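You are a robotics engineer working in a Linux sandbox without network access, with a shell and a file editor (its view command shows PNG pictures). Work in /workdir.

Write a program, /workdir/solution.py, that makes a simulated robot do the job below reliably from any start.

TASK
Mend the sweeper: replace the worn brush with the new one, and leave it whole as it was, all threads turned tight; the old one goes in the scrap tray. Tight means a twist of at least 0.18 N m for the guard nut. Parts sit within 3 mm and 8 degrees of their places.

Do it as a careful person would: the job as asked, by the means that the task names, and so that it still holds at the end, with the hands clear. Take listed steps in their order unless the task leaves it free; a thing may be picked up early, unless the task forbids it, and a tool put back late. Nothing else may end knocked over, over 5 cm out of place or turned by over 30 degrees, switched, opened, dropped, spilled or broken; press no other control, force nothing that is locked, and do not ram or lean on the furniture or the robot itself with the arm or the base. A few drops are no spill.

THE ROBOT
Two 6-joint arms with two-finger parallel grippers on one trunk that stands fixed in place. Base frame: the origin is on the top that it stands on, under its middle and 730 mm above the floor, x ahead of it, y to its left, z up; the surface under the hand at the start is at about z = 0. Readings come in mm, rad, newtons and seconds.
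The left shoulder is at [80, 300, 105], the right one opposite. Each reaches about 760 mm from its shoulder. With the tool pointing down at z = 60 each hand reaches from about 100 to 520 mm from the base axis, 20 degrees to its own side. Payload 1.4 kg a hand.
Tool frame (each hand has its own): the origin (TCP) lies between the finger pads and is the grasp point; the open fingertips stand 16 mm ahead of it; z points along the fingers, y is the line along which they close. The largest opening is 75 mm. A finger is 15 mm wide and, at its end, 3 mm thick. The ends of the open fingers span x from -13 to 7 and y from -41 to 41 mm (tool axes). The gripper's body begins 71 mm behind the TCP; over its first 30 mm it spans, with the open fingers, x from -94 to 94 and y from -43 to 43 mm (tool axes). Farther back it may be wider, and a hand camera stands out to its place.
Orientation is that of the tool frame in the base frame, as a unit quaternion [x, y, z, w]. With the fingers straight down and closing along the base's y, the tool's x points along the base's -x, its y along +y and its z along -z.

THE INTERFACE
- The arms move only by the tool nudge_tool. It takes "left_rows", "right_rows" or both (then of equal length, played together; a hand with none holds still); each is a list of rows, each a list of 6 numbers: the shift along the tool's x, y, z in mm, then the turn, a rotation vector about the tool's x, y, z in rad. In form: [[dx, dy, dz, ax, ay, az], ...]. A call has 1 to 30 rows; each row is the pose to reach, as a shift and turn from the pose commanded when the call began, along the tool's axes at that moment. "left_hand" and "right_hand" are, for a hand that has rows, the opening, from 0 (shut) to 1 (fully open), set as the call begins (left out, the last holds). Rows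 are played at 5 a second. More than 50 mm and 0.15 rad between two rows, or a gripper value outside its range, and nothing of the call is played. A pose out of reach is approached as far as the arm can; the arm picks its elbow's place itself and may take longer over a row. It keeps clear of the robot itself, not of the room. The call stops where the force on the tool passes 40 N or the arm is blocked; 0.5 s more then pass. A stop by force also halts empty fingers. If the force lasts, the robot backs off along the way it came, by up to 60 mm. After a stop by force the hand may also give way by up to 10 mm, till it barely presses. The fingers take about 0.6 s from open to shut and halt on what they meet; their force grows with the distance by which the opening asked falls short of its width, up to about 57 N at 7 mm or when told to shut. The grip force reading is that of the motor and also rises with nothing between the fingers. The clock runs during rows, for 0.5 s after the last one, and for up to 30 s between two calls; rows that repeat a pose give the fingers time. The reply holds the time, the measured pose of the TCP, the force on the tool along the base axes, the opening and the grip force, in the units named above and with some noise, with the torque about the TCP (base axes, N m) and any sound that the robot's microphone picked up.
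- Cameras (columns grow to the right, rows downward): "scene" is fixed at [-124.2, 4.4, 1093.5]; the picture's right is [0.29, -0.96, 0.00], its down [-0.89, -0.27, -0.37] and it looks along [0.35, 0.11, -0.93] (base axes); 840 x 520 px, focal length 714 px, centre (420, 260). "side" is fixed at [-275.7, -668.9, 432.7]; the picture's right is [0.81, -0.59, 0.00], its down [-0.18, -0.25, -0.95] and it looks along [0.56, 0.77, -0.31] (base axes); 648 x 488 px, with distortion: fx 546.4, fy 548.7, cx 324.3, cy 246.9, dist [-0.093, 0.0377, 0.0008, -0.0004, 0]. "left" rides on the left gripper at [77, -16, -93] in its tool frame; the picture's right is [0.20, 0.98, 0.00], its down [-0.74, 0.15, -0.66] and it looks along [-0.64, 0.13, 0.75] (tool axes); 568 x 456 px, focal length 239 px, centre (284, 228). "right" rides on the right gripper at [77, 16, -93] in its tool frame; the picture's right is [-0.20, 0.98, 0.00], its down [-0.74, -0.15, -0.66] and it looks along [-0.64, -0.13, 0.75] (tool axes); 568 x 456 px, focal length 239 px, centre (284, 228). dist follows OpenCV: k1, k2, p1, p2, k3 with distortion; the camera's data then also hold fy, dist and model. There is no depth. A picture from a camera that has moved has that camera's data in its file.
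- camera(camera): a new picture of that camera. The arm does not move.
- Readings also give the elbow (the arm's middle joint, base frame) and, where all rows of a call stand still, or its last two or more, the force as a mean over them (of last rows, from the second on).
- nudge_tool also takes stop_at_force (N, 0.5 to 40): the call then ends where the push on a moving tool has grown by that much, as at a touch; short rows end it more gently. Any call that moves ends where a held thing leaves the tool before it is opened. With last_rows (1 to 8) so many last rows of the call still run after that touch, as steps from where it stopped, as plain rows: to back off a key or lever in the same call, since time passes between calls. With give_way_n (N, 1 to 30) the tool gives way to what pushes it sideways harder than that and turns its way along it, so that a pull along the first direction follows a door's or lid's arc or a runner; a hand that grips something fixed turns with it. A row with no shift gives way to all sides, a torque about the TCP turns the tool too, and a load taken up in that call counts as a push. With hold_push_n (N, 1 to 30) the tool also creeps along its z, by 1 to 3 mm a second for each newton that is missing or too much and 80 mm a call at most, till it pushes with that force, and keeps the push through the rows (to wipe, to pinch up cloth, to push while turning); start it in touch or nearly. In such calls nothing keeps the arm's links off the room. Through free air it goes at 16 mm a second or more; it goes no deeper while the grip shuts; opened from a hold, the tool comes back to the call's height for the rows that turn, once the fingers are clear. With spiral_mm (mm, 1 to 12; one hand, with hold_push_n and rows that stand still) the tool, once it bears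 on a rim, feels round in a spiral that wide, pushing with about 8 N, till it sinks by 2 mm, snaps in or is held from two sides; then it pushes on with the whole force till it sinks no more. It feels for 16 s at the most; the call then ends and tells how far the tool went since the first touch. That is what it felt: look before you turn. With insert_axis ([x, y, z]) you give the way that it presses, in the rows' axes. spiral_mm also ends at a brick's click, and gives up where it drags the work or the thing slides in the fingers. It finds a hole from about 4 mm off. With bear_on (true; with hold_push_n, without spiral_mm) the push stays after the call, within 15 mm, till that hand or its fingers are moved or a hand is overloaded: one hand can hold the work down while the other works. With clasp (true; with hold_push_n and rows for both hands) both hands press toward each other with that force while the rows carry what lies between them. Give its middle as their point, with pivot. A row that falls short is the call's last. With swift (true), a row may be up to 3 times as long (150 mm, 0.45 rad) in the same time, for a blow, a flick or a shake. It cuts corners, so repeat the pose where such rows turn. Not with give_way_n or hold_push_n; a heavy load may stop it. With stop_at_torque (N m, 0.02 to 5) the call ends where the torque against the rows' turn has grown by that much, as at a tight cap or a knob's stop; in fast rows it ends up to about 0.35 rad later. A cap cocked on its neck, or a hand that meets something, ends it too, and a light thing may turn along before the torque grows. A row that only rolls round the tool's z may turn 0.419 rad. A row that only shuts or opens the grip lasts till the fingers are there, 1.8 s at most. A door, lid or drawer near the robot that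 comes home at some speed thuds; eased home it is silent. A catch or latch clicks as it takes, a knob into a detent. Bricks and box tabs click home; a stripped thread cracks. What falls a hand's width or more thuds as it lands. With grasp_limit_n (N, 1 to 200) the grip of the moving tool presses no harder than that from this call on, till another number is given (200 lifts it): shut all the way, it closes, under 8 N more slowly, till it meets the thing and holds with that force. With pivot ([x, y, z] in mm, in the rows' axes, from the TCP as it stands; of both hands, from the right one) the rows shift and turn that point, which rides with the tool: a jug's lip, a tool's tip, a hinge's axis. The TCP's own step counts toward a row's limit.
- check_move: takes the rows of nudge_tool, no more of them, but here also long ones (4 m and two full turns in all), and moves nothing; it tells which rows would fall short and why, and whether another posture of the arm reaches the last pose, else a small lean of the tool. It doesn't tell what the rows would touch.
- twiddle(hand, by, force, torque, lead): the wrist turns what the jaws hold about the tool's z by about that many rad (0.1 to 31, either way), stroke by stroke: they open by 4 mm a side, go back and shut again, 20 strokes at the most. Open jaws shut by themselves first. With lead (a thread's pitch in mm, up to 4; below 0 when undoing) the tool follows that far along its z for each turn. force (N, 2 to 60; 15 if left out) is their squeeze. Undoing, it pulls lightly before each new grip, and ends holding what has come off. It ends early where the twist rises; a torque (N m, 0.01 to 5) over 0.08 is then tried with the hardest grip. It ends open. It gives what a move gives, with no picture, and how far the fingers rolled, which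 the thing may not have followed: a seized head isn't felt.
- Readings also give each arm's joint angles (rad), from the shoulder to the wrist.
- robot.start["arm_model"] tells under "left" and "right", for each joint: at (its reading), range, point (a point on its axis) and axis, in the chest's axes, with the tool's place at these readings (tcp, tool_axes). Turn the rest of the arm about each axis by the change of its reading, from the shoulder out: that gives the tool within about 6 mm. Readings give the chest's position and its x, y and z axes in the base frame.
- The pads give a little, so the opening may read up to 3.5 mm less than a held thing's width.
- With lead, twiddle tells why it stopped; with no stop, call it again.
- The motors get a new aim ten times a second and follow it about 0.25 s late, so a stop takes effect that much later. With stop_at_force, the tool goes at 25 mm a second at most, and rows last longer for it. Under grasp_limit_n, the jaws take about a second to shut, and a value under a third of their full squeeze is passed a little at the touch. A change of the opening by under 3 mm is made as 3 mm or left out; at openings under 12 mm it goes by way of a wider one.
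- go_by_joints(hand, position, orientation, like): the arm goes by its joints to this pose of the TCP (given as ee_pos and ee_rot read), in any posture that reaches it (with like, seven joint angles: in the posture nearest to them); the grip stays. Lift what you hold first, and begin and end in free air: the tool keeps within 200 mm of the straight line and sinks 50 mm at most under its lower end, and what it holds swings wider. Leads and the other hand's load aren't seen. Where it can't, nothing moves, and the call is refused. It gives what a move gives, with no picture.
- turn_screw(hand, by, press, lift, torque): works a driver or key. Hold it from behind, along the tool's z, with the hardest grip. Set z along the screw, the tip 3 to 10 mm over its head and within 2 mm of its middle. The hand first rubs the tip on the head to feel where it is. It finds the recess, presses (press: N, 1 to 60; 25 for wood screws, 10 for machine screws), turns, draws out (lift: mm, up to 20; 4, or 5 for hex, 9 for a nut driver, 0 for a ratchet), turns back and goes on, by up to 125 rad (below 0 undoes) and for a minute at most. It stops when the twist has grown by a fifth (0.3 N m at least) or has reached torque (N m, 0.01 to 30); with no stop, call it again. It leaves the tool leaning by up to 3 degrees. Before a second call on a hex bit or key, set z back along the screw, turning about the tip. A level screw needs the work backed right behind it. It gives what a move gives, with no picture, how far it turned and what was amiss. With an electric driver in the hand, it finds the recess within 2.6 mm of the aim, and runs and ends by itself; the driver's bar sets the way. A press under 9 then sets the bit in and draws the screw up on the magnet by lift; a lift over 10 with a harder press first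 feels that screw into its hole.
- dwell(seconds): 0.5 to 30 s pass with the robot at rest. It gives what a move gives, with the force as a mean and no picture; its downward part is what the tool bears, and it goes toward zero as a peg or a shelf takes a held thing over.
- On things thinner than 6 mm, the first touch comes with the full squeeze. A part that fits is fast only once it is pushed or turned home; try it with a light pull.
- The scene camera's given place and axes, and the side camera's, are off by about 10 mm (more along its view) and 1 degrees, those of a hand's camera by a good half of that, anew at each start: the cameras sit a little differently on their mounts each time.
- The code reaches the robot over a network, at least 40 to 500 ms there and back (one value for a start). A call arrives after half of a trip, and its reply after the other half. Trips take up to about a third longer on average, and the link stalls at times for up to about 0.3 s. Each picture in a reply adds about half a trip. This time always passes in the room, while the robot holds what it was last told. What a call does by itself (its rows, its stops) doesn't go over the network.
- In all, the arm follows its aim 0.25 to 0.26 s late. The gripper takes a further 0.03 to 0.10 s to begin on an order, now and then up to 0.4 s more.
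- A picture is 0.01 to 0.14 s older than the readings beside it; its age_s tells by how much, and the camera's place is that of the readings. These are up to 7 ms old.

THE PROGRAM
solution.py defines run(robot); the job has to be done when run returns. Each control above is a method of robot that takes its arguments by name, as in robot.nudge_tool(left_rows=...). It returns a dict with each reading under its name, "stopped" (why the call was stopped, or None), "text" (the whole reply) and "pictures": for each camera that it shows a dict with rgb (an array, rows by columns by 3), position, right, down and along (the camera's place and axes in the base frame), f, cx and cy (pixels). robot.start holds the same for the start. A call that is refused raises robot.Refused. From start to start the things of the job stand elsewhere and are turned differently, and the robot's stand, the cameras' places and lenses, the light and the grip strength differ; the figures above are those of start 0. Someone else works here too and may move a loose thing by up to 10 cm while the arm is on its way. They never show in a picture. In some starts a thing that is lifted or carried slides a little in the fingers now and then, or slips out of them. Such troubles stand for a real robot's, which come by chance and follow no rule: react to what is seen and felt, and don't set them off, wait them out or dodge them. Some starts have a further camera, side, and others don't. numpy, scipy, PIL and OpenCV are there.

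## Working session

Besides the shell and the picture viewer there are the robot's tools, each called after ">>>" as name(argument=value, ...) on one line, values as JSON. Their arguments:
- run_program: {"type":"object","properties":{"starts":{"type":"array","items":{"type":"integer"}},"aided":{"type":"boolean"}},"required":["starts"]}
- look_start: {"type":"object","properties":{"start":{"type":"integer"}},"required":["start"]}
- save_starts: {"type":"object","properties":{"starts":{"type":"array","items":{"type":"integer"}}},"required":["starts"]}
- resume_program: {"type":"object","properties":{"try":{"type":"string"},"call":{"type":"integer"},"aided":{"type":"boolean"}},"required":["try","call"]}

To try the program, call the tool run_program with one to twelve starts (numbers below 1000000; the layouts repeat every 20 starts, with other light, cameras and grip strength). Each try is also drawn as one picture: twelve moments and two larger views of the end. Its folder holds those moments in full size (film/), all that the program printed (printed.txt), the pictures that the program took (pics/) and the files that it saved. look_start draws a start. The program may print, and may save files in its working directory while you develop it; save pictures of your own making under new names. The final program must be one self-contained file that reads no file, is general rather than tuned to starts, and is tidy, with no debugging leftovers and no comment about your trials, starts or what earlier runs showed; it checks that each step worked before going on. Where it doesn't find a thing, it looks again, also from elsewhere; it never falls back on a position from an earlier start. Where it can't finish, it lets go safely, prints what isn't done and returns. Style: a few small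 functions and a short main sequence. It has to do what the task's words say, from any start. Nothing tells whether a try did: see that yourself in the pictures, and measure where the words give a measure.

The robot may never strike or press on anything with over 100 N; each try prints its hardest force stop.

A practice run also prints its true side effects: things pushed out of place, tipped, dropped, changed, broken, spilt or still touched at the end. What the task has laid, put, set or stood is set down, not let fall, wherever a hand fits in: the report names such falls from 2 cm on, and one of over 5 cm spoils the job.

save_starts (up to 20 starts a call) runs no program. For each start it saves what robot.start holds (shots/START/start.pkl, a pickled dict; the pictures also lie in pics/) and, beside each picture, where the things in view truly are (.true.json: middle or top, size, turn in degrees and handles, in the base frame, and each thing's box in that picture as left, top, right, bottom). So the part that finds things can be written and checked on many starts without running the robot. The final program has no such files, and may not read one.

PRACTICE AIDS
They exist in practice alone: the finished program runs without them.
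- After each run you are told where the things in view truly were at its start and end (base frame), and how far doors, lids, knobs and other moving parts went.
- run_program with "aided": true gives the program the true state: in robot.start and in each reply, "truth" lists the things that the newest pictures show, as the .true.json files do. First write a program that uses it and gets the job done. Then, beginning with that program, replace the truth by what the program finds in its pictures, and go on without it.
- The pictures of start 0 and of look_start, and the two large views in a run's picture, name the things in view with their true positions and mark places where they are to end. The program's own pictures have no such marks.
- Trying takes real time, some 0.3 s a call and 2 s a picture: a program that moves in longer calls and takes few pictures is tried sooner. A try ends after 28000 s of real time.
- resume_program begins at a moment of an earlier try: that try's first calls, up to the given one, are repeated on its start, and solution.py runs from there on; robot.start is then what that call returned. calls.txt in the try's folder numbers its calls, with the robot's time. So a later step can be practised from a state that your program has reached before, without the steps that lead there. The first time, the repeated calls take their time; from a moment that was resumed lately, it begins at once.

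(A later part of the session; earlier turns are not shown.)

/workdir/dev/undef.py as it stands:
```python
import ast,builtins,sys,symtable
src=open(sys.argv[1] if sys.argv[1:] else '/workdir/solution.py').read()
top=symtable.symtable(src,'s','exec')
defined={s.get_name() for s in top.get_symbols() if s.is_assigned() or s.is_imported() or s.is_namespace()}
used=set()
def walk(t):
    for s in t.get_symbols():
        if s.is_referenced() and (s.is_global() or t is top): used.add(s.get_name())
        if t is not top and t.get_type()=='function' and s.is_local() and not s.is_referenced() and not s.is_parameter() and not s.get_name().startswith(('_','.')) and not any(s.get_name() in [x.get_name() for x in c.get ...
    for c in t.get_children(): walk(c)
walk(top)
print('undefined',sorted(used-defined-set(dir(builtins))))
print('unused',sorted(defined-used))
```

```bash
cd /workdir && ls && cmp solution.py solution_clean_v2.py && wc -l solution.py && sed -n 1,140p solution.py
```

```text
dev
pics
runs
shots
solution.py
solution_clean_v1.py
solution_clean_v2.py
src
src_v1
src_v2
src_v3
src_v4
src_v5
src_v6
src_v7
src_v8
src_v9
start0
1374 solution.py
"""Mends the sweeper: nuts and guard off, the worn brush to the scrap tray, the new brush in, guard and nuts back on.

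Things are found by fitting their outlines to the hand cameras' pictures.  Each picture of the sweeper also tells
where the hand truly is.  Every step is checked, and tried again from a fresh look if it didn't work.
"""
from itertools import product

import cv2
import numpy as np
from scipy.ndimage import map_coordinates
from scipy.spatial.transform import Rotation

inv, norm = np.linalg.inv, np.linalg.norm
X, Y, Z = np.eye(3)


# ---------------------------------------------------------------- poses (4 x 4 matrices, mm)

def pose(position=(0, 0, 0), turn=(0, 0, 0)):
    T = np.eye(4)
    T[:3, :3] = cv2.Rodrigues(np.array(turn, float))[0]
    T[:3, 3] = position
    return T


def frame(position, axes):
    return pose(position, Rotation.from_matrix(axes).as_rotvec())


def turn_of(T):
    return Rotation.from_matrix(T[:3, :3]).as_rotvec()


def yaw_of(T):
    return np.arctan2(-T[0, 1], T[1, 1])


def upright(T):
    return pose(T[:3, 3], yaw_of(T) * Z)


def place(T, points):
    return np.asarray(points, float) @ T[:3, :3].T + T[:3, 3]


def above(T, height):
    return pose(height * Z) @ T


def difference(A, B):
    """The shift and turn, along the base's axes, that take B to A."""
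    return np.r_[A[:3, 3] - B[:3, 3], cv2.Rodrigues(A[:3, :3] @ B[:3, :3].T)[0].ravel()]


def nudged(T, by):
    return frame(T[:3, 3] + by[:3], (pose(turn=by[3:]) @ T)[:3, :3])


def apart(A, B):
    """The distance between two poses as seen from above."""
    return norm((A - B)[:2, 3])


def unit(v):
    return v / np.maximum(norm(v, axis=-1, keepdims=True), 1e-9)


# ---------------------------------------------------------------- outlines and their fit to a picture
# An outline is an array of rows: point (3), tangent (3), colour channel, sign.  With sign +1 the
# channel is higher to the left of the tangent, as the camera sees it.  ANY takes every change of colour.

GREY, WARM, GREEN, RED, ANY = range(5)
CHANNELS = np.float32([[0.33, 0.33, 0.33], [0.7, 0, -0.7], [-0.7, 1, -0.3], [0.7, -0.7, 0], [0.33, 0.33, 0.33]])


def stroke(a, b, channel, sign=1, gap=3.0, trim=1.5):
    a, b = np.array(a, float), np.array(b, float)
    length = norm(b - a)
    n = max(2, int(length / gap))
    along = np.linspace(min(trim, length / 3), length - min(trim, length / 3), n)[:, None]
    tangent = (b - a) / length
    return np.hstack([a + along * tangent, np.tile([*tangent, channel, sign], (n, 1))])


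def corners(x, y, z, half_x, half_y):
    return np.array([[x + i * half_x, y + j * half_y, z] for i, j in ((1, -1), (1, 1), (-1, 1), (-1, -1))], float)


def loop(points, channel, sign=1, gap=3.0):
    return np.vstack([stroke(a, b, channel, sign, gap) for a, b in zip(points, np.roll(points, -1, 0))])


def ring(centre, radius, channel, sign, n):
    a = (np.arange(n) + 0.5) * 2 * np.pi / n
    c, s, o = np.cos(a), np.sin(a), np.zeros(n)
    return np.c_[centre + radius * np.c_[c, s, o], -s, c, o, o + channel, o + sign]


def cylinder(eye, radius, low, high, channel, sign, lid=False):
    """The outline of what shows of a cylinder's side, about z; with lid, together with its top."""
    bearing, half = np.arctan2(eye[1], eye[0]), np.arccos(min(radius / norm(eye[:2]), 1))
    rows = []
    for end, z in ((-1, low), (1, high)):
        foot = radius * np.array([np.cos(bearing + end * half), np.sin(bearing + end * half), 0])
        behind = lid and end > 0
        rim = ring(z * Z, radius, channel, sign * (1 if behind else -end), 48)
        rows += [stroke(foot + low * Z, foot + high * Z, channel, sign * end),
                 rim[(rim[:, :2] @ eye[:2] > radius ** 2) != behind]]
    return np.vstack(rows)


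def moved(T, outline):
    return np.c_[place(T, outline[:, :3]), outline[:, 3:6] @ T[:3, :3].T, outline[:, 6:]]


class View:
    """One picture; `eye` is the camera's pose, `hidden` marks the pixels that the hand covers."""

    def __init__(self, picture):
        self.rgb = picture["rgb"]
        self.f, self.centre = picture["f"], np.array([picture["cx"], picture["cy"]])
        self.eye = frame(picture["position"], np.c_[picture["right"], picture["down"], picture["along"]])
        self.smooth = cv2.GaussianBlur(self.rgb.astype(np.float32), (0, 0), 0.6)
        self.hidden, self.white = np.zeros(self.rgb.shape[:2], np.uint8), np.ones(3)

    def pixels(self, in_camera):
        return in_camera[..., :2] / np.maximum(in_camera[..., 2:], 1.0) * self.f + self.centre

    def project(self, points):
        return self.pixels(place(inv(self.eye), points))

    def cover(self, hulls):
        mask = np.zeros_like(self.hidden)
        for hull in hulls:
            if place(inv(self.eye), hull)[:, 2].max() > 20:
                at = np.clip(self.project(hull), -3000, 3000).round().astype(np.int32)
                cv2.fillConvexPoly(mask, cv2.convexHull(at), 1)
        return cv2.dilate(mask, np.ones((7, 7), np.uint8))

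    def shows(self, pixels):
```

>>> run_program(starts=[272,273,274,275,276,277,278,279,280,281,282,283], aided=false)

```text
start 272: the program ran to its end; ended at 1089 s after 495 calls; force stops 0; side effects: none; picture: runs/029_start272/film.png
truly, at the start (base frame, mm): brush middle [230.0, -356.0, 25.0], turned -69.0 degrees; brush guard middle [350.0, -10.0, 77.0], turned -90.0 degrees; guard nut middle [350.0, 87.0, 87.0], turned -90.0 degrees; guard nut middle [350.0, -107.0, 87.0], turned -90.0 degrees; worn brush middle [350.0, -10.0, 67.0], turned -90.0 degrees; scrap tray top [260.0, 310.0, 4.0], turned -90.0 degrees; right drive wheel middle [318.0, -152.0, 67.0], turned to -0.0 degrees (shut 0.0, open 360.0); scrap tray middle [260.0, 310.0, 15.0], turned -90.0 degrees; service leaflet middle [572.0, 356.0, 133.0], turned -89.0 degrees; left drive wheel middle [318.0, 132.0, 67.0], turned to -0.0 degrees (shut 0.0, open 360.0); brush holder middle [230.0, -356.0, 13.0], turned 21.0 degrees; upturned sweeper middle [350.0, -10.0, 49.0], turned -90.0 degrees
truly, at the end (base frame, mm): brush middle [351.0, -11.0, 66.0], turned -90.0 degrees; brush guard middle [351.0, -11.0, 77.0], turned -90.0 degrees; guard nut middle [351.0, 87.0, 87.0], turned -132.0 degrees; guard nut middle [352.0, -107.0, 87.0], turned -114.0 degrees; worn brush middle [260.0, 308.0, 21.0], turned -90.0 degrees; scrap tray top [260.0, 310.0, 4.0], turned -90.0 degrees; brush holder middle [231.0, -355.0, 13.0], turned 21.0 degrees; scrap tray middle [260.0, 310.0, 15.0], turned -90.0 degrees; right drive wheel middle [320.0, -152.0, 67.0], turned to -0.0 degrees (shut 0.0, open 360.0); left drive wheel middle [319.0, 132.0, 67.0], turned to -0.0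 degrees (shut 0.0, open 360.0); service leaflet middle [572.0, 356.0, 133.0], turned -89.0 degrees; upturned sweeper middle [352.0, -10.0, 49.0], turned -90.0 degrees
truly, parts that move: right drive wheel turns from 0 (shut) to 360 (open) degrees: -0 at the start, -0 to -0 on the way, -0 at the end; left drive wheel turns from 0 (shut) to 360 (open) degrees: -0 at the start, -0 to -0 on the way, -0 at the end
The sweeper is mended.

start 273: the program ran to its end; ended at 1030 s after 458 calls; force stops 0; side effects: none; picture: runs/029_start273/film.png
truly, at the start (base frame, mm): brush middle [309.0, -250.0, 25.0], turned -89.0 degrees; brush guard middle [300.0, 90.0, 77.0], turned -90.0 degrees; guard nut middle [300.0, 187.0, 87.0], turned -90.0 degrees; guard nut middle [300.0, -7.0, 87.0], turned -90.0 degrees; worn brush middle [300.0, 90.0, 67.0], turned -90.0 degrees; scrap tray top [210.0, 410.0, 4.0], turned -90.0 degrees; left drive wheel middle [268.0, 232.0, 67.0], turned to -0.0 degrees (shut 0.0, open 360.0); brush holder middle [308.0, -250.0, 13.0], turned 1.0 degrees; service leaflet middle [529.0, 465.0, 133.0], turned -91.0 degrees; upturned sweeper middle [300.0, 90.0, 49.0], turned -90.0 degrees; scrap tray middle [210.0, 410.0, 15.0], turned -90.0 degrees; right drive wheel middle [268.0, -52.0, 67.0], turned to -0.0 degrees (shut 0.0, open 360.0); desk lamp middle [520.0, -699.0, 258.0], turned -30.0 degrees
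truly, at the end (base frame, mm): brush middle [301.0, 90.0, 66.0], turned -90.0 degrees; brush guard middle [300.0, 90.0, 76.0], turned -90.0 degrees; guard nut middle [301.0, 187.0, 87.0], turned -121.0 degrees; guard nut middle [301.0, -7.0, 87.0], turned -122.0 degrees; worn brush middle [214.0, 413.0, 21.0], turned 90.0 degrees; scrap tray middle [210.0, 410.0, 15.0], turned -90.0 degrees; left drive wheel middle [269.0, 232.0, 67.0], turned to -0.0 degrees (shut 0.0, open 360.0); brush holder middle [308.0, -250.0, 13.0], turned 1.0 degrees; upturned sweeper middle [301.0, 90.0, 49.0], turned -90.0 degrees; right drive wheel middle [269.0, -52.0, 67.0], turned to -0.0 degrees (shut 0.0, open 360.0); service leaflet middle [529.0, 465.0, 133.0], turned -91.0 degrees; cube bin middle [210.0, -720.0, 93.0], turned -90.0 degrees; cube middle [270.0, -750.0, 50.0], turned 21.0 degrees; desk lamp middle [520.0, -699.0, 258.0], turned -30.0 degrees
truly, parts that move: left drive wheel turns from 0 (shut) to 360 (open) degrees: -0 at the start, -0 to -0 on the way, -0 at the end; right drive wheel turns from 0 (shut) to 360 (open) degrees: -0 at the start, -0 to -0 on the way, -0 at the end
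The sweeper is mended.

start 274: the program ran to its end; ended at 1035 s after 454 calls; force stops 0; side effects: none; picture: runs/029_start274/film.png
truly, at the start (base frame, mm): brush middle [223.0, -350.0, 25.0], turned -120.0 degrees; brush guard middle [400.0, -60.0, 77.0], turned -90.0 degrees; guard nut middle [400.0, 37.0, 87.0], turned -90.0 degrees; guard nut middle [400.0, -157.0, 87.0], turned -90.0 degrees; worn brush middle [400.0, -60.0, 67.0], turned -90.0 degrees; scrap tray top [310.0, 260.0, 4.0], turned -90.0 degrees; right drive wheel middle [368.0, -202.0, 67.0], turned to -0.0 degrees (shut 0.0, open 360.0); scrap tray middle [310.0, 260.0, 15.0], turned -90.0 degrees; service leaflet middle [600.0, 315.0, 133.0], turned -85.0 degrees; brush holder middle [222.0, -349.0, 13.0], turned -30.0 degrees; left drive wheel middle [368.0, 82.0, 67.0], turned to -0.0 degrees (shut 0.0, open 360.0); upturned sweeper middle [400.0, -60.0, 49.0], turned -90.0 degrees
truly, at the end (base frame, mm): brush middle [401.0, -60.0, 66.0], turned -90.0 degrees; brush guard middle [399.0, -59.0, 76.0], turned -90.0 degrees; guard nut middle [400.0, 37.0, 87.0], turned -157.0 degrees; guard nut middle [400.0, -157.0, 87.0], turned -103.0 degrees; worn brush middle [313.0, 261.0, 21.0], turned -90.0 degrees; scrap tray top [310.0, 260.0, 4.0], turned -90.0 degrees; brush holder middle [223.0, -350.0, 13.0], turned -30.0 degrees; scrap tray middle [310.0, 260.0, 15.0], turned -90.0 degrees; right drive wheel middle [368.0, -202.0, 67.0], turned to -0.0 degrees (shut 0.0, open 360.0); left drive wheel middle [369.0, 82.0, 67.0], turned to -0.0 degrees (shut 0.0, open 360.0); upturned sweeper middle [400.0, -60.0, 49.0], turned -90.0 degrees; service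 leaflet middle [600.0, 315.0, 133.0], turned -85.0 degrees
truly, parts that move: right drive wheel turns from 0 (shut) to 360 (open) degrees: -0 at the start, -0 to -0 on the way, -0 at the end; left drive wheel turns from 0 (shut) to 360 (open) degrees: -0 at the start, -0 to -0 on the way, -0 at the end
The sweeper is mended.

start 275: the program ran to its end; ended at 1087 s after 475 calls; force stops 0; side effects: none; picture: runs/029_start275/film.png
truly, at the start (base frame, mm): brush middle [333.0, -289.0, 25.0], turned -103.0 degrees; brush guard middle [400.0, 40.0, 77.0], turned -90.0 degrees; guard nut middle [400.0, 137.0, 87.0], turned -90.0 degrees; guard nut middle [400.0, -57.0, 87.0], turned -90.0 degrees; worn brush middle [400.0, 40.0, 67.0], turned -90.0 degrees; scrap tray top [310.0, 360.0, 4.0], turned -90.0 degrees; left drive wheel middle [368.0, 182.0, 67.0], turned to -0.0 degrees (shut 0.0, open 360.0); brush holder middle [332.0, -289.0, 13.0], turned -13.0 degrees; scrap tray middle [310.0, 360.0, 15.0], turned -90.0 degrees; right drive wheel middle [368.0, -102.0, 67.0], turned to -0.0 degrees (shut 0.0, open 360.0); service leaflet middle [585.0, 413.0, 133.0], turned -89.0 degrees; upturned sweeper middle [400.0, 40.0, 49.0], turned -90.0 degrees
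truly, at the end (base frame, mm): brush middle [402.0, 40.0, 66.0], turned -90.0 degrees; brush guard middle [400.0, 39.0, 76.0], turned -90.0 degrees; guard nut middle [401.0, 137.0, 87.0], turned -116.0 degrees; guard nut middle [401.0, -57.0, 87.0], turned -116.0 degrees; worn brush middle [311.0, 363.0, 21.0], turned -90.0 degrees; scrap tray middle [310.0, 360.0, 15.0], turned -90.0 degrees; brush holder middle [332.0, -289.0, 13.0], turned -13.0 degrees; left drive wheel middle [369.0, 182.0, 67.0], turned to -0.0 degrees (shut 0.0, open 360.0); right drive wheel middle [369.0, -102.0, 67.0], turned to -0.0 degrees (shut 0.0, open 360.0); service leaflet middle [585.0, 413.0, 133.0], turned -89.0 degrees; upturned sweeper middle [401.0, 40.0, 49.0], turned -90.0 degrees; cube bin middle [310.0, -770.0, 93.0], turned -90.0 degrees
truly, parts that move: left drive wheel turns from 0 (shut) to 360 (open) degrees: -0 at the start, -0 to -0 on the way, -0 at the end; right drive wheel turns from 0 (shut) to 360 (open) degrees: -0 at the start, -0 to -0 on the way, -0 at the end
Trouble: the guard slipped out
The sweeper is mended.

start 276: the program ran to its end; ended at 1109 s after 470 calls; force stops 0; side effects: none; picture: runs/029_start276/film.png
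truly, at the start (base frame, mm): brush middle [310.0, -287.0, 25.0], turned -89.0 degrees; brush guard middle [300.0, 40.0, 77.0], turned -90.0 degrees; guard nut middle [300.0, 137.0, 87.0], turned -90.0 degrees; guard nut middle [300.0, -57.0, 87.0], turned -90.0 degrees; worn brush middle [300.0, 40.0, 67.0], turned -90.0 degrees; scrap tray top [210.0, 360.0, 4.0], turned -90.0 degrees; left drive wheel middle [268.0, 182.0, 67.0], turned to -0.0 degrees (shut 0.0, open 360.0); brush holder middle [309.0, -287.0, 13.0], turned 1.0 degrees; scrap tray middle [210.0, 360.0, 15.0], turned -90.0 degrees; service leaflet middle [438.0, 421.0, 133.0], turned -88.0 degrees; right drive wheel middle [268.0, -102.0, 67.0], turned to -0.0 degrees (shut 0.0, open 360.0); upturned sweeper middle [300.0, 40.0, 49.0], turned -90.0 degrees; desk lamp middle [520.0, -749.0, 258.0], turned -30.0 degrees
truly, at the end (base frame, mm): brush middle [302.0, 40.0, 66.0], turned -90.0 degrees; brush guard middle [301.0, 40.0, 76.0], turned -90.0 degrees; guard nut middle [301.0, 136.0, 87.0], turned -104.0 degrees; guard nut middle [302.0, -58.0, 87.0], turned -112.0 degrees; worn brush middle [213.0, 361.0, 21.0], turned 90.0 degrees; scrap tray top [210.0, 360.0, 4.0], turned -90.0 degrees; scrap tray middle [210.0, 360.0, 15.0], turned -90.0 degrees; brush holder middle [309.0, -287.0, 13.0], turned 1.0 degrees; left drive wheel middle [269.0, 181.0, 67.0], turned to -0.0 degrees (shut 0.0, open 360.0); service leaflet middle [438.0, 421.0, 133.0], turned -88.0 degrees; right drive wheel middle [270.0, -103.0, 67.0], turned to -0.0 degrees (shut 0.0, open 360.0); upturned sweeper middle [301.0, 39.0, 49.0], turned -90.0 degrees; cube bin middle [210.0, -770.0, 93.0], turned -90.0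 degrees
truly, parts that move: left drive wheel turns from 0 (shut) to 360 (open) degrees: -0 at the start, -0 to -0 on the way, -0 at the end; right drive wheel turns from 0 (shut) to 360 (open) degrees: -0 at the start, -0 to -0 on the way, -0 at the end
The sweeper is mended.

start 277: the program ran to its end; ended at 1042 s after 448 calls; force stops 0; side effects: none; picture: runs/029_start277/film.png
truly, at the start (base frame, mm): brush middle [237.0, -351.0, 25.0], turned -122.0 degrees; brush guard middle [400.0, -60.0, 77.0], turned -90.0 degrees; guard nut middle [400.0, 37.0, 87.0], turned -90.0 degrees; guard nut middle [400.0, -157.0, 87.0], turned -90.0 degrees; worn brush middle [400.0, -60.0, 67.0], turned -90.0 degrees; scrap tray top [310.0, 260.0, 4.0], turned -90.0 degrees; right drive wheel middle [368.0, -202.0, 67.0], turned to -0.0 degrees (shut 0.0, open 360.0); scrap tray middle [310.0, 260.0, 15.0], turned -90.0 degrees; brush holder middle [236.0, -351.0, 13.0], turned -32.0 degrees; service leaflet middle [609.0, 319.0, 133.0], turned -89.0 degrees; left drive wheel middle [368.0, 82.0, 67.0], turned to -0.0 degrees (shut 0.0, open 360.0); upturned sweeper middle [400.0, -60.0, 49.0], turned -90.0 degrees
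truly, at the end (base frame, mm): brush middle [402.0, -61.0, 66.0], turned -90.0 degrees; brush guard middle [400.0, -60.0, 76.0], turned -90.0 degrees; guard nut middle [401.0, 37.0, 87.0], turned -117.0 degrees; guard nut middle [401.0, -157.0, 87.0], turned -103.0 degrees; worn brush middle [310.0, 261.0, 21.0], turned -90.0 degrees; scrap tray top [310.0, 260.0, 4.0], turned -90.0 degrees; brush holder middle [236.0, -351.0, 13.0], turned -32.0 degrees; scrap tray middle [310.0, 260.0, 15.0], turned -90.0 degrees; right drive wheel middle [369.0, -202.0, 67.0], turned to -0.0 degrees (shut 0.0, open 360.0); left drive wheel middle [369.0, 82.0, 67.0], turned to -0.0 degrees (shut 0.0, open 360.0); upturned sweeper middle [401.0, -60.0, 49.0], turned -90.0 degrees; service leaflet middle [609.0, 319.0, 133.0], turned -89.0 degrees
truly, parts that move: right drive wheel turns from 0 (shut) to 360 (open) degrees: -0 at the start, -0 to -0 on the way, -0 at the end; left drive wheel turns from 0 (shut) to 360 (open) degrees: -0 at the start, -0 to -0 on the way, -0 at the end
The sweeper is mended.

start 278: the program ran to its end; ended at 1099 s after 456 calls; force stops 0; side effects: none; picture: runs/029_start278/film.png
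truly, at the start (base frame, mm): brush middle [337.0, -315.0, 25.0], turned -123.0 degrees; brush guard middle [350.0, 40.0, 77.0], turned -90.0 degrees; guard nut middle [350.0, 137.0, 87.0], turned -90.0 degrees; guard nut middle [350.0, -57.0, 87.0], turned -90.0 degrees; worn brush middle [350.0, 40.0, 67.0], turned -90.0 degrees; scrap tray top [260.0, 360.0, 4.0], turned -90.0 degrees; brush holder middle [336.0, -315.0, 13.0], turned -33.0 degrees; left drive wheel middle [318.0, 182.0, 67.0], turned to -0.0 degrees (shut 0.0, open 360.0); scrap tray middle [260.0, 360.0, 15.0], turned -90.0 degrees; service leaflet middle [571.0, 407.0, 133.0], turned -93.0 degrees; right drive wheel middle [318.0, -102.0, 67.0], turned to -0.0 degrees (shut 0.0, open 360.0); upturned sweeper middle [350.0, 40.0, 49.0], turned -90.0 degrees
truly, at the end (base frame, mm): brush middle [351.0, 40.0, 66.0], turned -90.0 degrees; brush guard middle [351.0, 39.0, 76.0], turned -90.0 degrees; guard nut middle [351.0, 137.0, 87.0], turned -117.0 degrees; guard nut middle [351.0, -57.0, 87.0], turned -96.0 degrees; worn brush middle [261.0, 363.0, 21.0], turned -90.0 degrees; scrap tray top [260.0, 360.0, 4.0], turned -90.0 degrees; scrap tray middle [260.0, 360.0, 15.0], turned -90.0 degrees; brush holder middle [335.0, -315.0, 13.0], turned -33.0 degrees; left drive wheel middle [319.0, 182.0, 67.0], turned to 0.0 degrees (shut 0.0, open 360.0); right drive wheel middle [319.0, -102.0, 67.0], turned to 0.0 degrees (shut 0.0, open 360.0); service leaflet middle [571.0, 407.0, 133.0], turned -93.0 degrees; upturned sweeper middle [351.0, 40.0, 49.0], turned -90.0 degrees; cube bin middle [260.0, -770.0, 93.0], turned -90.0 degrees
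truly, parts that move: left drive wheel turns from 0 (shut) to 360 (open) degrees: -0 at the start, -0 to -0 on the way, 0 at the end; right drive wheel turns from 0 (shut) to 360 (open) degrees: -0 at the start, -0 to -0 on the way, 0 at the end
The sweeper is mended.

start 279: the program ran to its end; ended at 1095 s after 479 calls; force stops 0; side effects: none; picture: runs/029_start279/film.png
truly, at the start (base frame, mm): brush middle [229.0, -389.0, 25.0], turned -55.0 degrees; brush guard middle [400.0, -60.0, 77.0], turned -90.0 degrees; guard nut middle [400.0, 37.0, 87.0], turned -90.0 degrees; guard nut middle [400.0, -157.0, 87.0], turned -90.0 degrees; worn brush middle [400.0, -60.0, 67.0], turned -90.0 degrees; scrap tray top [310.0, 260.0, 4.0], turned -90.0 degrees; right drive wheel middle [368.0, -202.0, 67.0], turned to -0.0 degrees (shut 0.0, open 360.0); scrap tray middle [310.0, 260.0, 15.0], turned -90.0 degrees; service leaflet middle [612.0, 307.0, 133.0], turned -94.0 degrees; left drive wheel middle [368.0, 82.0, 67.0], turned to -0.0 degrees (shut 0.0, open 360.0); brush holder middle [228.0, -389.0, 13.0], turned 35.0 degrees; upturned sweeper middle [400.0, -60.0, 49.0], turned -90.0 degrees
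truly, at the end (base frame, mm): brush middle [400.0, -60.0, 66.0], turned -90.0 degrees; brush guard middle [401.0, -61.0, 77.0], turned -90.0 degrees; guard nut middle [401.0, 36.0, 87.0], turned -146.0 degrees; guard nut middle [401.0, -158.0, 87.0], turned -98.0 degrees; worn brush middle [307.0, 261.0, 21.0], turned -90.0 degrees; scrap tray top [310.0, 260.0, 4.0], turned -90.0 degrees; brush holder middle [229.0, -388.0, 13.0], turned 35.0 degrees; scrap tray middle [310.0, 260.0, 15.0], turned -90.0 degrees; right drive wheel middle [369.0, -203.0, 67.0], turned to -0.0 degrees (shut 0.0, open 360.0); left drive wheel middle [369.0, 81.0, 67.0], turned to -0.0 degrees (shut 0.0, open 360.0); upturned sweeper middle [401.0, -61.0, 49.0], turned -90.0 degrees; service leaflet middle [612.0, 307.0, 133.0], turned -94.0 degrees
truly, parts that move: right drive wheel turns from 0 (shut) to 360 (open) degrees: -0 at the start, -0 to -0 on the way, -0 at the end; left drive wheel turns from 0 (shut) to 360 (open) degrees: -0 at the start, -0 to -0 on the way, -0 at the end
The sweeper is mended.

start 280: the program ran to its end; ended at 1138 s after 473 calls; force stops 0; side effects: none; picture: runs/029_start280/film.png
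truly, at the start (base frame, mm): brush middle [294.0, -236.0, 25.0], turned -102.0 degrees; brush guard middle [300.0, 90.0, 77.0], turned -90.0 degrees; guard nut middle [300.0, 187.0, 87.0], turned -90.0 degrees; guard nut middle [300.0, -7.0, 87.0], turned -90.0 degrees; worn brush middle [300.0, 90.0, 67.0], turned -90.0 degrees; left drive wheel middle [268.0, 232.0, 67.0], turned to -0.0 degrees (shut 0.0, open 360.0); brush holder middle [293.0, -236.0, 13.0], turned -12.0 degrees; service leaflet middle [502.0, 459.0, 133.0], turned -86.0 degrees; upturned sweeper middle [300.0, 90.0, 49.0], turned -90.0 degrees; scrap tray middle [210.0, 410.0, 15.0], turned -90.0 degrees; right drive wheel middle [268.0, -52.0, 67.0], turned to -0.0 degrees (shut 0.0, open 360.0); desk lamp middle [520.0, -699.0, 258.0], turned -30.0 degrees
truly, at the end (base frame, mm): brush middle [301.0, 89.0, 66.0], turned -90.0 degrees; brush guard middle [300.0, 90.0, 77.0], turned -90.0 degrees; guard nut middle [301.0, 187.0, 87.0], turned -113.0 degrees; guard nut middle [301.0, -7.0, 87.0], turned -114.0 degrees; worn brush middle [211.0, 410.0, 21.0], turned 90.0 degrees; scrap tray top [210.0, 410.0, 4.0], turned -90.0 degrees; scrap tray middle [210.0, 410.0, 15.0], turned -90.0 degrees; left drive wheel middle [269.0, 232.0, 67.0], turned to -0.0 degrees (shut 0.0, open 360.0); brush holder middle [293.0, -236.0, 13.0], turned -12.0 degrees; service leaflet middle [502.0, 459.0, 133.0], turned -86.0 degrees; upturned sweeper middle [301.0, 90.0, 49.0], turned -90.0 degrees; right drive wheel middle [269.0, -52.0, 67.0], turned to -0.0 degrees (shut 0.0, open 360.0); cube bin middle [210.0, -720.0, 93.0], turned -90.0 degrees; desk lamp middle [520.0, -699.0, 258.0], turned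 -30.0 degrees
truly, parts that move: left drive wheel turns from 0 (shut) to 360 (open) degrees: -0 at the start, -0 to -0 on the way, -0 at the end; right drive wheel turns from 0 (shut) to 360 (open) degrees: -0 at the start, -0 to -0 on the way, -0 at the end
The sweeper is mended.

start 281: the program ran to its end; ended at 1071 s after 466 calls; force stops 0; side effects: none; picture: runs/029_start281/film.png
truly, at the start (base frame, mm): brush middle [382.0, -344.0, 25.0], turned -96.0 degrees; brush guard middle [400.0, -60.0, 77.0], turned -90.0 degrees; guard nut middle [400.0, 37.0, 87.0], turned -90.0 degrees; guard nut middle [400.0, -157.0, 87.0], turned -90.0 degrees; worn brush middle [400.0, -60.0, 67.0], turned -90.0 degrees; scrap tray top [310.0, 260.0, 4.0], turned -90.0 degrees; right drive wheel middle [368.0, -202.0, 67.0], turned to -0.0 degrees (shut 0.0, open 360.0); brush holder middle [382.0, -344.0, 13.0], turned -6.0 degrees; scrap tray middle [310.0, 260.0, 15.0], turned -90.0 degrees; service leaflet middle [590.0, 309.0, 133.0], turned -91.0 degrees; left drive wheel middle [368.0, 82.0, 67.0], turned to -0.0 degrees (shut 0.0, open 360.0); upturned sweeper middle [400.0, -60.0, 49.0], turned -90.0 degrees
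truly, at the end (base frame, mm): brush middle [401.0, -60.0, 66.0], turned -90.0 degrees; brush guard middle [401.0, -60.0, 76.0], turned -90.0 degrees; guard nut middle [401.0, 37.0, 87.0], turned -84.0 degrees; guard nut middle [401.0, -157.0, 87.0], turned -118.0 degrees; worn brush middle [312.0, 261.0, 21.0], turned -90.0 degrees; scrap tray top [310.0, 260.0, 4.0], turned -90.0 degrees; scrap tray middle [310.0, 260.0, 15.0], turned -90.0 degrees; brush holder middle [382.0, -344.0, 13.0], turned -6.0 degrees; right drive wheel middle [369.0, -202.0, 67.0], turned to -0.0 degrees (shut 0.0, open 360.0); left drive wheel middle [368.0, 82.0, 67.0], turned to -0.0 degrees (shut 0.0, open 360.0); service leaflet middle [590.0, 309.0, 133.0], turned -91.0 degrees; upturned sweeper middle [401.0, -60.0, 49.0], turned -90.0 degrees
truly, parts that move: right drive wheel turns from 0 (shut) to 360 (open) degrees: -0 at the start, -0 to -0 on the way, -0 at the end; left drive wheel turns from 0 (shut) to 360 (open) degrees: -0 at the start, -0 to -0 on the way, -0 at the end
The sweeper is mended.

start 282: the program ran to its end; ended at 1087 s after 459 calls; force stops 0; side effects: none; picture: runs/029_start282/film.png
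truly, at the start (base frame, mm): brush middle [276.0, -305.0, 25.0], turned -109.0 degrees; brush guard middle [300.0, 40.0, 77.0], turned -90.0 degrees; guard nut middle [300.0, 137.0, 87.0], turned -90.0 degrees; guard nut middle [300.0, -57.0, 87.0], turned -90.0 degrees; worn brush middle [300.0, 40.0, 67.0], turned -90.0 degrees; scrap tray top [210.0, 360.0, 4.0], turned -90.0 degrees; brush holder middle [275.0, -305.0, 13.0], turned -19.0 degrees; service leaflet middle [527.0, 414.0, 133.0], turned -88.0 degrees; left drive wheel middle [268.0, 182.0, 67.0], turned to -0.0 degrees (shut 0.0, open 360.0); scrap tray middle [210.0, 360.0, 15.0], turned -90.0 degrees; right drive wheel middle [268.0, -102.0, 67.0], turned to -0.0 degrees (shut 0.0, open 360.0); upturned sweeper middle [300.0, 40.0, 49.0], turned -90.0 degrees; desk lamp middle [520.0, -749.0, 258.0], turned -30.0 degrees
truly, at the end (base frame, mm): brush middle [302.0, 41.0, 66.0], turned -90.0 degrees; brush guard middle [301.0, 40.0, 76.0], turned -90.0 degrees; guard nut middle [302.0, 137.0, 87.0], turned -116.0 degrees; guard nut middle [301.0, -57.0, 87.0], turned -112.0 degrees; worn brush middle [211.0, 360.0, 21.0], turned -91.0 degrees; scrap tray top [210.0, 360.0, 4.0], turned -90.0 degrees; scrap tray middle [210.0, 360.0, 15.0], turned -90.0 degrees; brush holder middle [276.0, -306.0, 13.0], turned -19.0 degrees; left drive wheel middle [270.0, 182.0, 67.0], turned to -0.0 degrees (shut 0.0, open 360.0); right drive wheel middle [269.0, -102.0, 67.0], turned to -0.0 degrees (shut 0.0, open 360.0); service leaflet middle [527.0, 414.0, 133.0], turned -88.0 degrees; upturned sweeper middle [302.0, 40.0, 49.0], turned -90.0 degrees; cube bin middle [210.0, -770.0, 93.0], turned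 -90.0 degrees
truly, parts that move: left drive wheel turns from 0 (shut) to 360 (open) degrees: -0 at the start, -0 to -0 on the way, -0 at the end; right drive wheel turns from 0 (shut) to 360 (open) degrees: -0 at the start, -0 to -0 on the way, -0 at the end
The sweeper is mended.

start 283: the program ran to its end; ended at 1031 s after 462 calls; force stops 0; side effects: none; picture: runs/029_start283/film.png
truly, at the start (base frame, mm): brush middle [309.0, -282.0, 25.0], turned -72.0 degrees; brush guard middle [400.0, 40.0, 77.0], turned -90.0 degrees; guard nut middle [400.0, 137.0, 87.0], turned -90.0 degrees; guard nut middle [400.0, -57.0, 87.0], turned -90.0 degrees; worn brush middle [400.0, 40.0, 67.0], turned -90.0 degrees; scrap tray top [310.0, 360.0, 4.0], turned -90.0 degrees; left drive wheel middle [368.0, 182.0, 67.0], turned to -0.0 degrees (shut 0.0, open 360.0); brush holder middle [308.0, -282.0, 13.0], turned 18.0 degrees; scrap tray middle [310.0, 360.0, 15.0], turned -90.0 degrees; right drive wheel middle [368.0, -102.0, 67.0], turned to -0.0 degrees (shut 0.0, open 360.0); service leaflet middle [616.0, 410.0, 133.0], turned -89.0 degrees; upturned sweeper middle [400.0, 40.0, 49.0], turned -90.0 degrees
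truly, at the end (base frame, mm): brush middle [401.0, 41.0, 66.0], turned -90.0 degrees; brush guard middle [400.0, 40.0, 76.0], turned -90.0 degrees; guard nut middle [401.0, 137.0, 87.0], turned -123.0 degrees; guard nut middle [401.0, -57.0, 87.0], turned -75.0 degrees; worn brush middle [303.0, 360.0, 21.0], turned -90.0 degrees; scrap tray top [310.0, 360.0, 4.0], turned -90.0 degrees; scrap tray middle [310.0, 360.0, 15.0], turned -90.0 degrees; brush holder middle [308.0, -282.0, 13.0], turned 18.0 degrees; left drive wheel middle [369.0, 182.0, 67.0], turned to 0.0 degrees (shut 0.0, open 360.0); right drive wheel middle [369.0, -102.0, 67.0], turned to 0.0 degrees (shut 0.0, open 360.0); upturned sweeper middle [401.0, 40.0, 49.0], turned -90.0 degrees; service leaflet middle [616.0, 410.0, 133.0], turned -89.0 degrees; cube bin middle [310.0, -770.0, 93.0], turned -90.0 degrees
truly, parts that move: left drive wheel turns from 0 (shut) to 360 (open) degrees: -0 at the start, -0 to -0 on the way, 0 at the end; right drive wheel turns from 0 (shut) to 360 (open) degrees: -0 at the start, -0 to -0 on the way, 0 at the end
The sweeper is mended.
```

```bash
cd /workdir && ls runs/029_start283 && tail -n 45 runs/029_start283/calls.txt | cut -c1-260; grep -n "def tighten" -A60 solution.py | head -120
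```

```text
calls.txt
film
film.png
pics
printed.txt
solution.py
418 974.6 s nudge_tool
419 975.8 s nudge_tool
420 977.0 s nudge_tool
421 978.4 s nudge_tool
422 979.5 s nudge_tool
423 980.7 s nudge_tool
424 982.0 s nudge_tool
425 983.2 s nudge_tool
426 984.3 s nudge_tool
427 985.5 s nudge_tool
428 986.7 s nudge_tool
429 987.8 s nudge_tool
430 989.0 s nudge_tool
431 990.2 s nudge_tool
432 991.4 s nudge_tool
433 992.5 s nudge_tool
434 993.7 s nudge_tool
435 994.9 s nudge_tool
436 996.0 s nudge_tool
437 997.2 s nudge_tool
438 998.4 s nudge_tool
439 1002.2 s nudge_tool
440 1003.7 s nudge_tool
441 1005.0 s nudge_tool
442 1006.1 s nudge_tool
443 1007.3 s nudge_tool
444 1008.5 s nudge_tool
445 1009.6 s nudge_tool
446 1010.8 s nudge_tool
447 1012.0 s nudge_tool
448 1013.1 s nudge_tool
449 1014.3 s nudge_tool
450 1015.5 s nudge_tool
451 1016.7 s nudge_tool
452 1017.9 s nudge_tool
453 1019.1 s nudge_tool
454 1020.2 s nudge_tool
455 1021.5 s nudge_tool
456 1022.7 s nudge_tool
457 1023.9 s nudge_tool
458 1025.4 s nudge_tool
459 1027.0 s nudge_tool
460 1027.0 s camera
461 1027.9 s nudge_tool
462 1031.3 s nudge_tool
```

View /workdir/runs/029_start283/film.png

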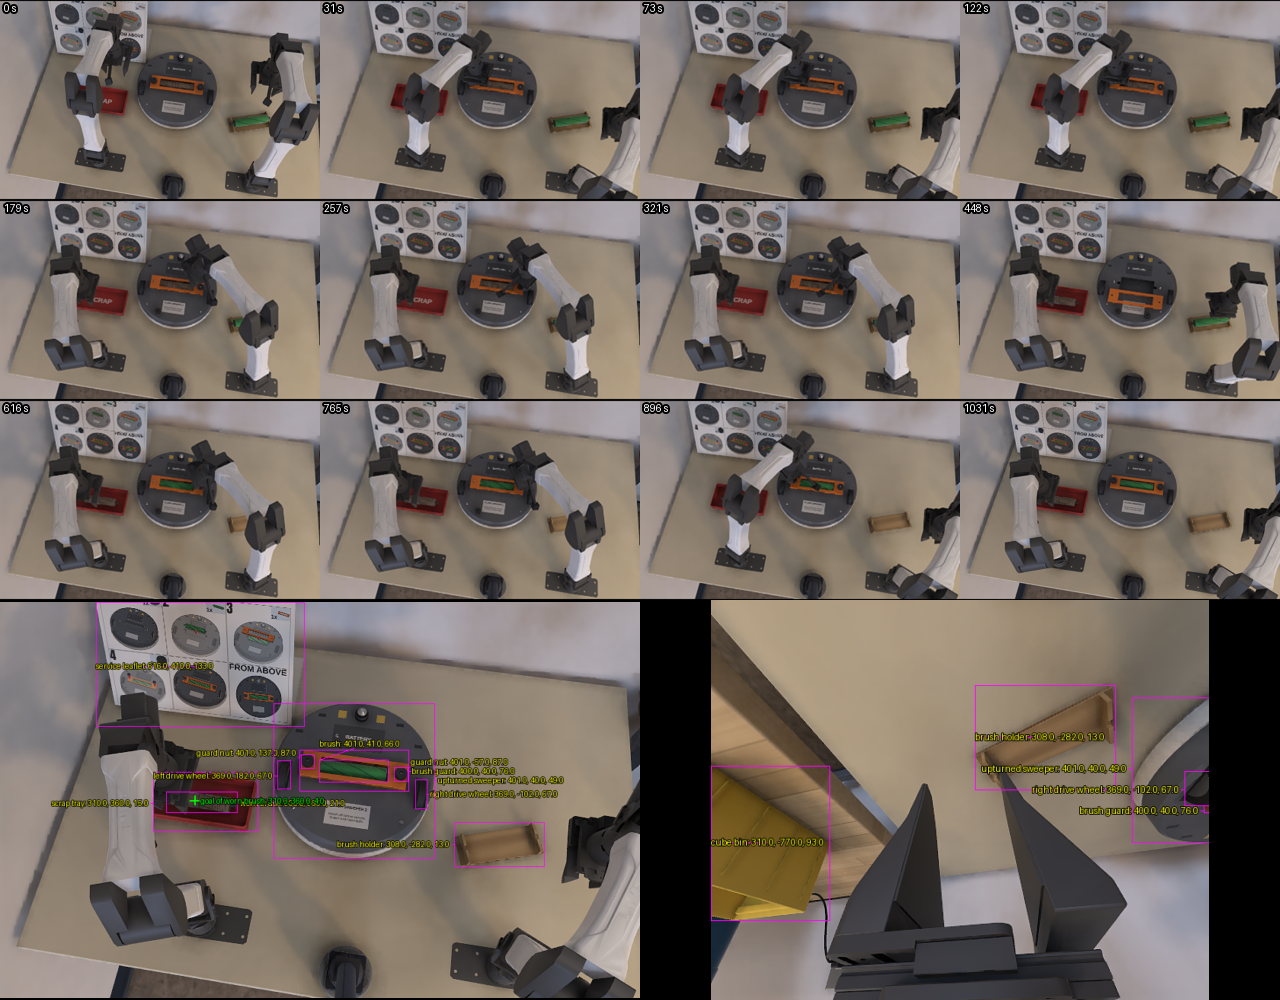

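```bash
cd /workdir && grep -n "^class \|^def \|    def " solution.py | sed -n 1,200p; grep -n -i "tight" solution.py; ls dev | head -80; cat dev/mk.sh; cat dev/final.sh
```

```text
19:def pose(position=(0, 0, 0), turn=(0, 0, 0)):
26:def frame(position, axes):
30:def turn_of(T):
34:def yaw_of(T):
38:def upright(T):
42:def place(T, points):
46:def above(T, height):
50:def difference(A, B):
55:def nudged(T, by):
59:def apart(A, B):
64:def unit(v):
76:def stroke(a, b, channel, sign=1, gap=3.0, trim=1.5):
85:def corners(x, y, z, half_x, half_y):
89:def loop(points, channel, sign=1, gap=3.0):
93:def ring(centre, radius, channel, sign, n):
99:def cylinder(eye, radius, low, high, channel, sign, lid=False):
112:def moved(T, outline):
116:class View:
119:    def __init__(self, picture):
126:    def pixels(self, in_camera):
129:    def project(self, points):
132:    def cover(self, hulls):
140:    def shows(self, pixels):
145:    def colours(self, pixels):
149:    def sample(self, points):
154:    def tinted(self, tint, points):
159:    def trace(self, outline):
165:    def edges(self, at, normal, channel, reach):
179:class Fit:
183:    def __init__(self, view, shape, guess, slack, reaches=(6, 4, 2.5, 2), shift=None):
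191:    def pose_at(self, x):
194:    def refine(self, reach, shift):
206:        def misses(x):
221:def likely_shifts(view, outline, radius, keep):
247:def search(view, shape, guess, slack, radius=40):
254:def grid(half_x, half_y, step):
259:def mean_under(field, footprint):
263:def spot(view, tint, half, around, radius):
302:def deck(eye):
307:def slab(eye, half, channel):
313:def guard_outline(eye):
317:def tray_outline(eye):
321:def nut_outline(eye):
325:def brush_outline(channel, sign=1):
326:    def outline(eye):
339:def finger_points(points, width, side):
343:def fingers(width):
351:def box(half):
355:def hand_hulls(width):
372:class Trouble(Exception):
376:def hand_pose(point, yaw, lean=0.0):
381:def step_between(A, B):
386:class Arm:
390:    def __init__(self, robot, name):
405:    def take(self, reply):
411:    def chain(self, joints):
422:    def stand(self, error=None):
426:    def true_pose(self, error=None):
431:    def solve(self, goal):
453:    def room(self, *goals):
456:    def joints_for(self, goal):
462:    def play(self, aims, opening=None, **options):
487:    def unload(self):
492:    def aim_for(self, joints):
495:    def follow(self, goals, opening=None, **options):
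498:    def go(self, goal, opening=None, pace=20.0, shake=0.0, wiggle=0.0, **options):
513:    def settle(self, goal):
517:    def note_sag(self, turn_share=0.6):
522:    def grip(self, opening):
525:    def shot(self):
528:    def situate(self, view):
534:    def calibrate_camera(self, picture):
544:    def learn(self, fit):
546:        def seen_at(error):
564:def orange(r, g, b):
568:def red(r, g, b):
572:def green(r, g, b):
576:def brown(r, g, b):
580:def black(r, g, b):
584:class Part:
593:    def __init__(self, name):
598:    def lost(self, why):
602:    def askew(self):
605:    def hull(self):
608:    def grip(self, lean, along=0.0):
614:    def approach(self, grip, gap):
619:class Tray(Part):
623:class Guard(Part):
628:    def ways(self, T):
634:    def approach(self, grip, gap):
640:class Nut(Part):
647:    def __init__(self, arm):
652:    def ways(self, T):
661:class Brush(Part):
665:    def __init__(self, name, tint, channel, flips):
669:    def ways(self, T):
675:class Bench:
678:    def __init__(self, robot):
687:    def on_sweeper(self, point):
690:    def over_deck(self, T):
693:    def holder(self, part):
696:    def closed(self):
700:    def outline(self, eye):
706:    def spot_sweeper(self, view):
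724:    def look(self, arm):
749:    def check_load(self, arm, view):
762:    def at_rest(self, part, T):
771:    def refit(self, view, part, guess):
784:    def convinces(self, fit, part):
796:    def locate(self, view, part):
820:def lowest(arm, tool):
825:def raised(arm, T, level):
835:def travel(bench, arm, goal, opening=None):
851:def home_pose(arm):
855:def go_home(bench, arm):
860:def make_way_for(bench, arm):
867:def lookout(arm, point, close=False):
875:def lookouts(arm):
881:def find_sweeper(bench):
896:def find(bench, part, first=None):
912:def obstructed(bench, part, hand):
925:def ease(bench, arm, part, hand):
937:def best_turn(bench, arm, part, T, grip):
943:def best_grip(bench, part, source, target):
956:def reach_over(bench, arm, part, grip, gap):
977:def close_on(bench, arm, part, grip, gap):
993:def pick(bench, part, target):
1018:def carry(bench, arm, target, height):
1025:def lower(arm):
1035:def let_go(arm):
1041:def set_down(bench, arm, target, gap):
1051:def hover(bench, arm, target, height):
1061:def seat(bench, arm, target, catch):
1082:def confirm(bench, view, part, target, leeway):
1091:def lay_down(bench, arm, target):
1097:def free_places(bench, part):
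1110:def lay_aside(bench, arm, target):
1114:    def ease_at(T):
1117:    def worth(T):
1128:def fetch(bench, part, target):
1137:def park(bench, part):
1142:def put_in(bench, part, catch, height=0.0):
1157:class Wrench:
1160:    def __init__(self, bench, arm):
1174:    def hand(self, angle, lift=0.0):
1177:    def has_room(self, angle):
1180:    def plan(self):
1195:    def turn(self, start, end, squeeze, lift, step=0.28):
1204:    def swing_back(self, start, end):
1214:    def check_grip(self):
1218:    def draws_off(self):
1228:    def twists_tight(self):
1242:def on_stud(bench, nut):
1247:def unscrew(bench, arm):
1259:def screw_down(bench, arm):
1279:def survey(bench):
1289:def take_off_nut(bench, arm):
1295:def scrap_worn_brush(bench):
1298:    def in_tray():
1312:def put_in_new_brush(bench):
1317:def put_on_nut(bench, arm):
1326:def free_hands(bench, keep_load=False):
1337:def withdraw(bench):
1343:def persist(bench, step, *args):
1359:def run(robot):
1154:PITCH, THREAD, TIGHT = 1.0, 6.0, 0.27
1228:    def twists_tight(self):
1229:        """A clockwise stroke in small steps, which ends where the twist has risen to TIGHT."""
1236:            if np.mean(twists[-3:]) > TIGHT:
1260:    """Runs the nut down its stud, the last turns slowly, and tightens it."""
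1269:        elif wrench.twists_tight():
1274:    raise nut.lost("didn't get tight")
1368:             ("screw the right nut tight", put_on_nut, bench.right),
1369:             ("screw the left nut tight", put_on_nut, bench.left)]
_blob.py
ba.py
base0.py
common.py
cyc_guard.py
cyc_perch.py
deckfit.py
dropd.py
drops.py
ed.py
exp1.py
exp2.py
exp3.py
exp4.py
exp5.py
exp_common.py
exp_stop.py
final.sh
finger.pkl
fingerfit.py
fresh.py
hook.py
kin.py
lean.py
lose_guard.py
mk.sh
mkres.py
mont.py
nuteval.py
nutset.py
perch.py
seatstat.py
t1.py
t10.py
t11.py
t12.py
t13.py
t14.py
t15.py
t2.py
t3.py
t4.py
t5.py
t6.py
t7.py
t8.py
t9.py
t_all.py
t_grip.py
t_grip2.py
t_nut.py
t_nut2.py
t_nut3.py
t_nut4.py
t_nut5.py
t_nut6.py
t_sw.py
tr.sh
undef.py
v
vis0.py
#!/bin/bash
cd /workdir; cat src/[0-8]*.py "$@" dev/hook.py > solution.py; python3 -m pyflakes solution.py 2>/dev/null | grep -v redefinition; python3 -c "import ast;ast.parse(open('solution.py').read())"
#!/bin/bash
cd /workdir; cat src/[0-8]*.py | grep -v '#D$' > solution.py; python3 dev/undef.py; python3 -c "import ast;ast.parse(open('solution.py').read())"; wc solution.py
```

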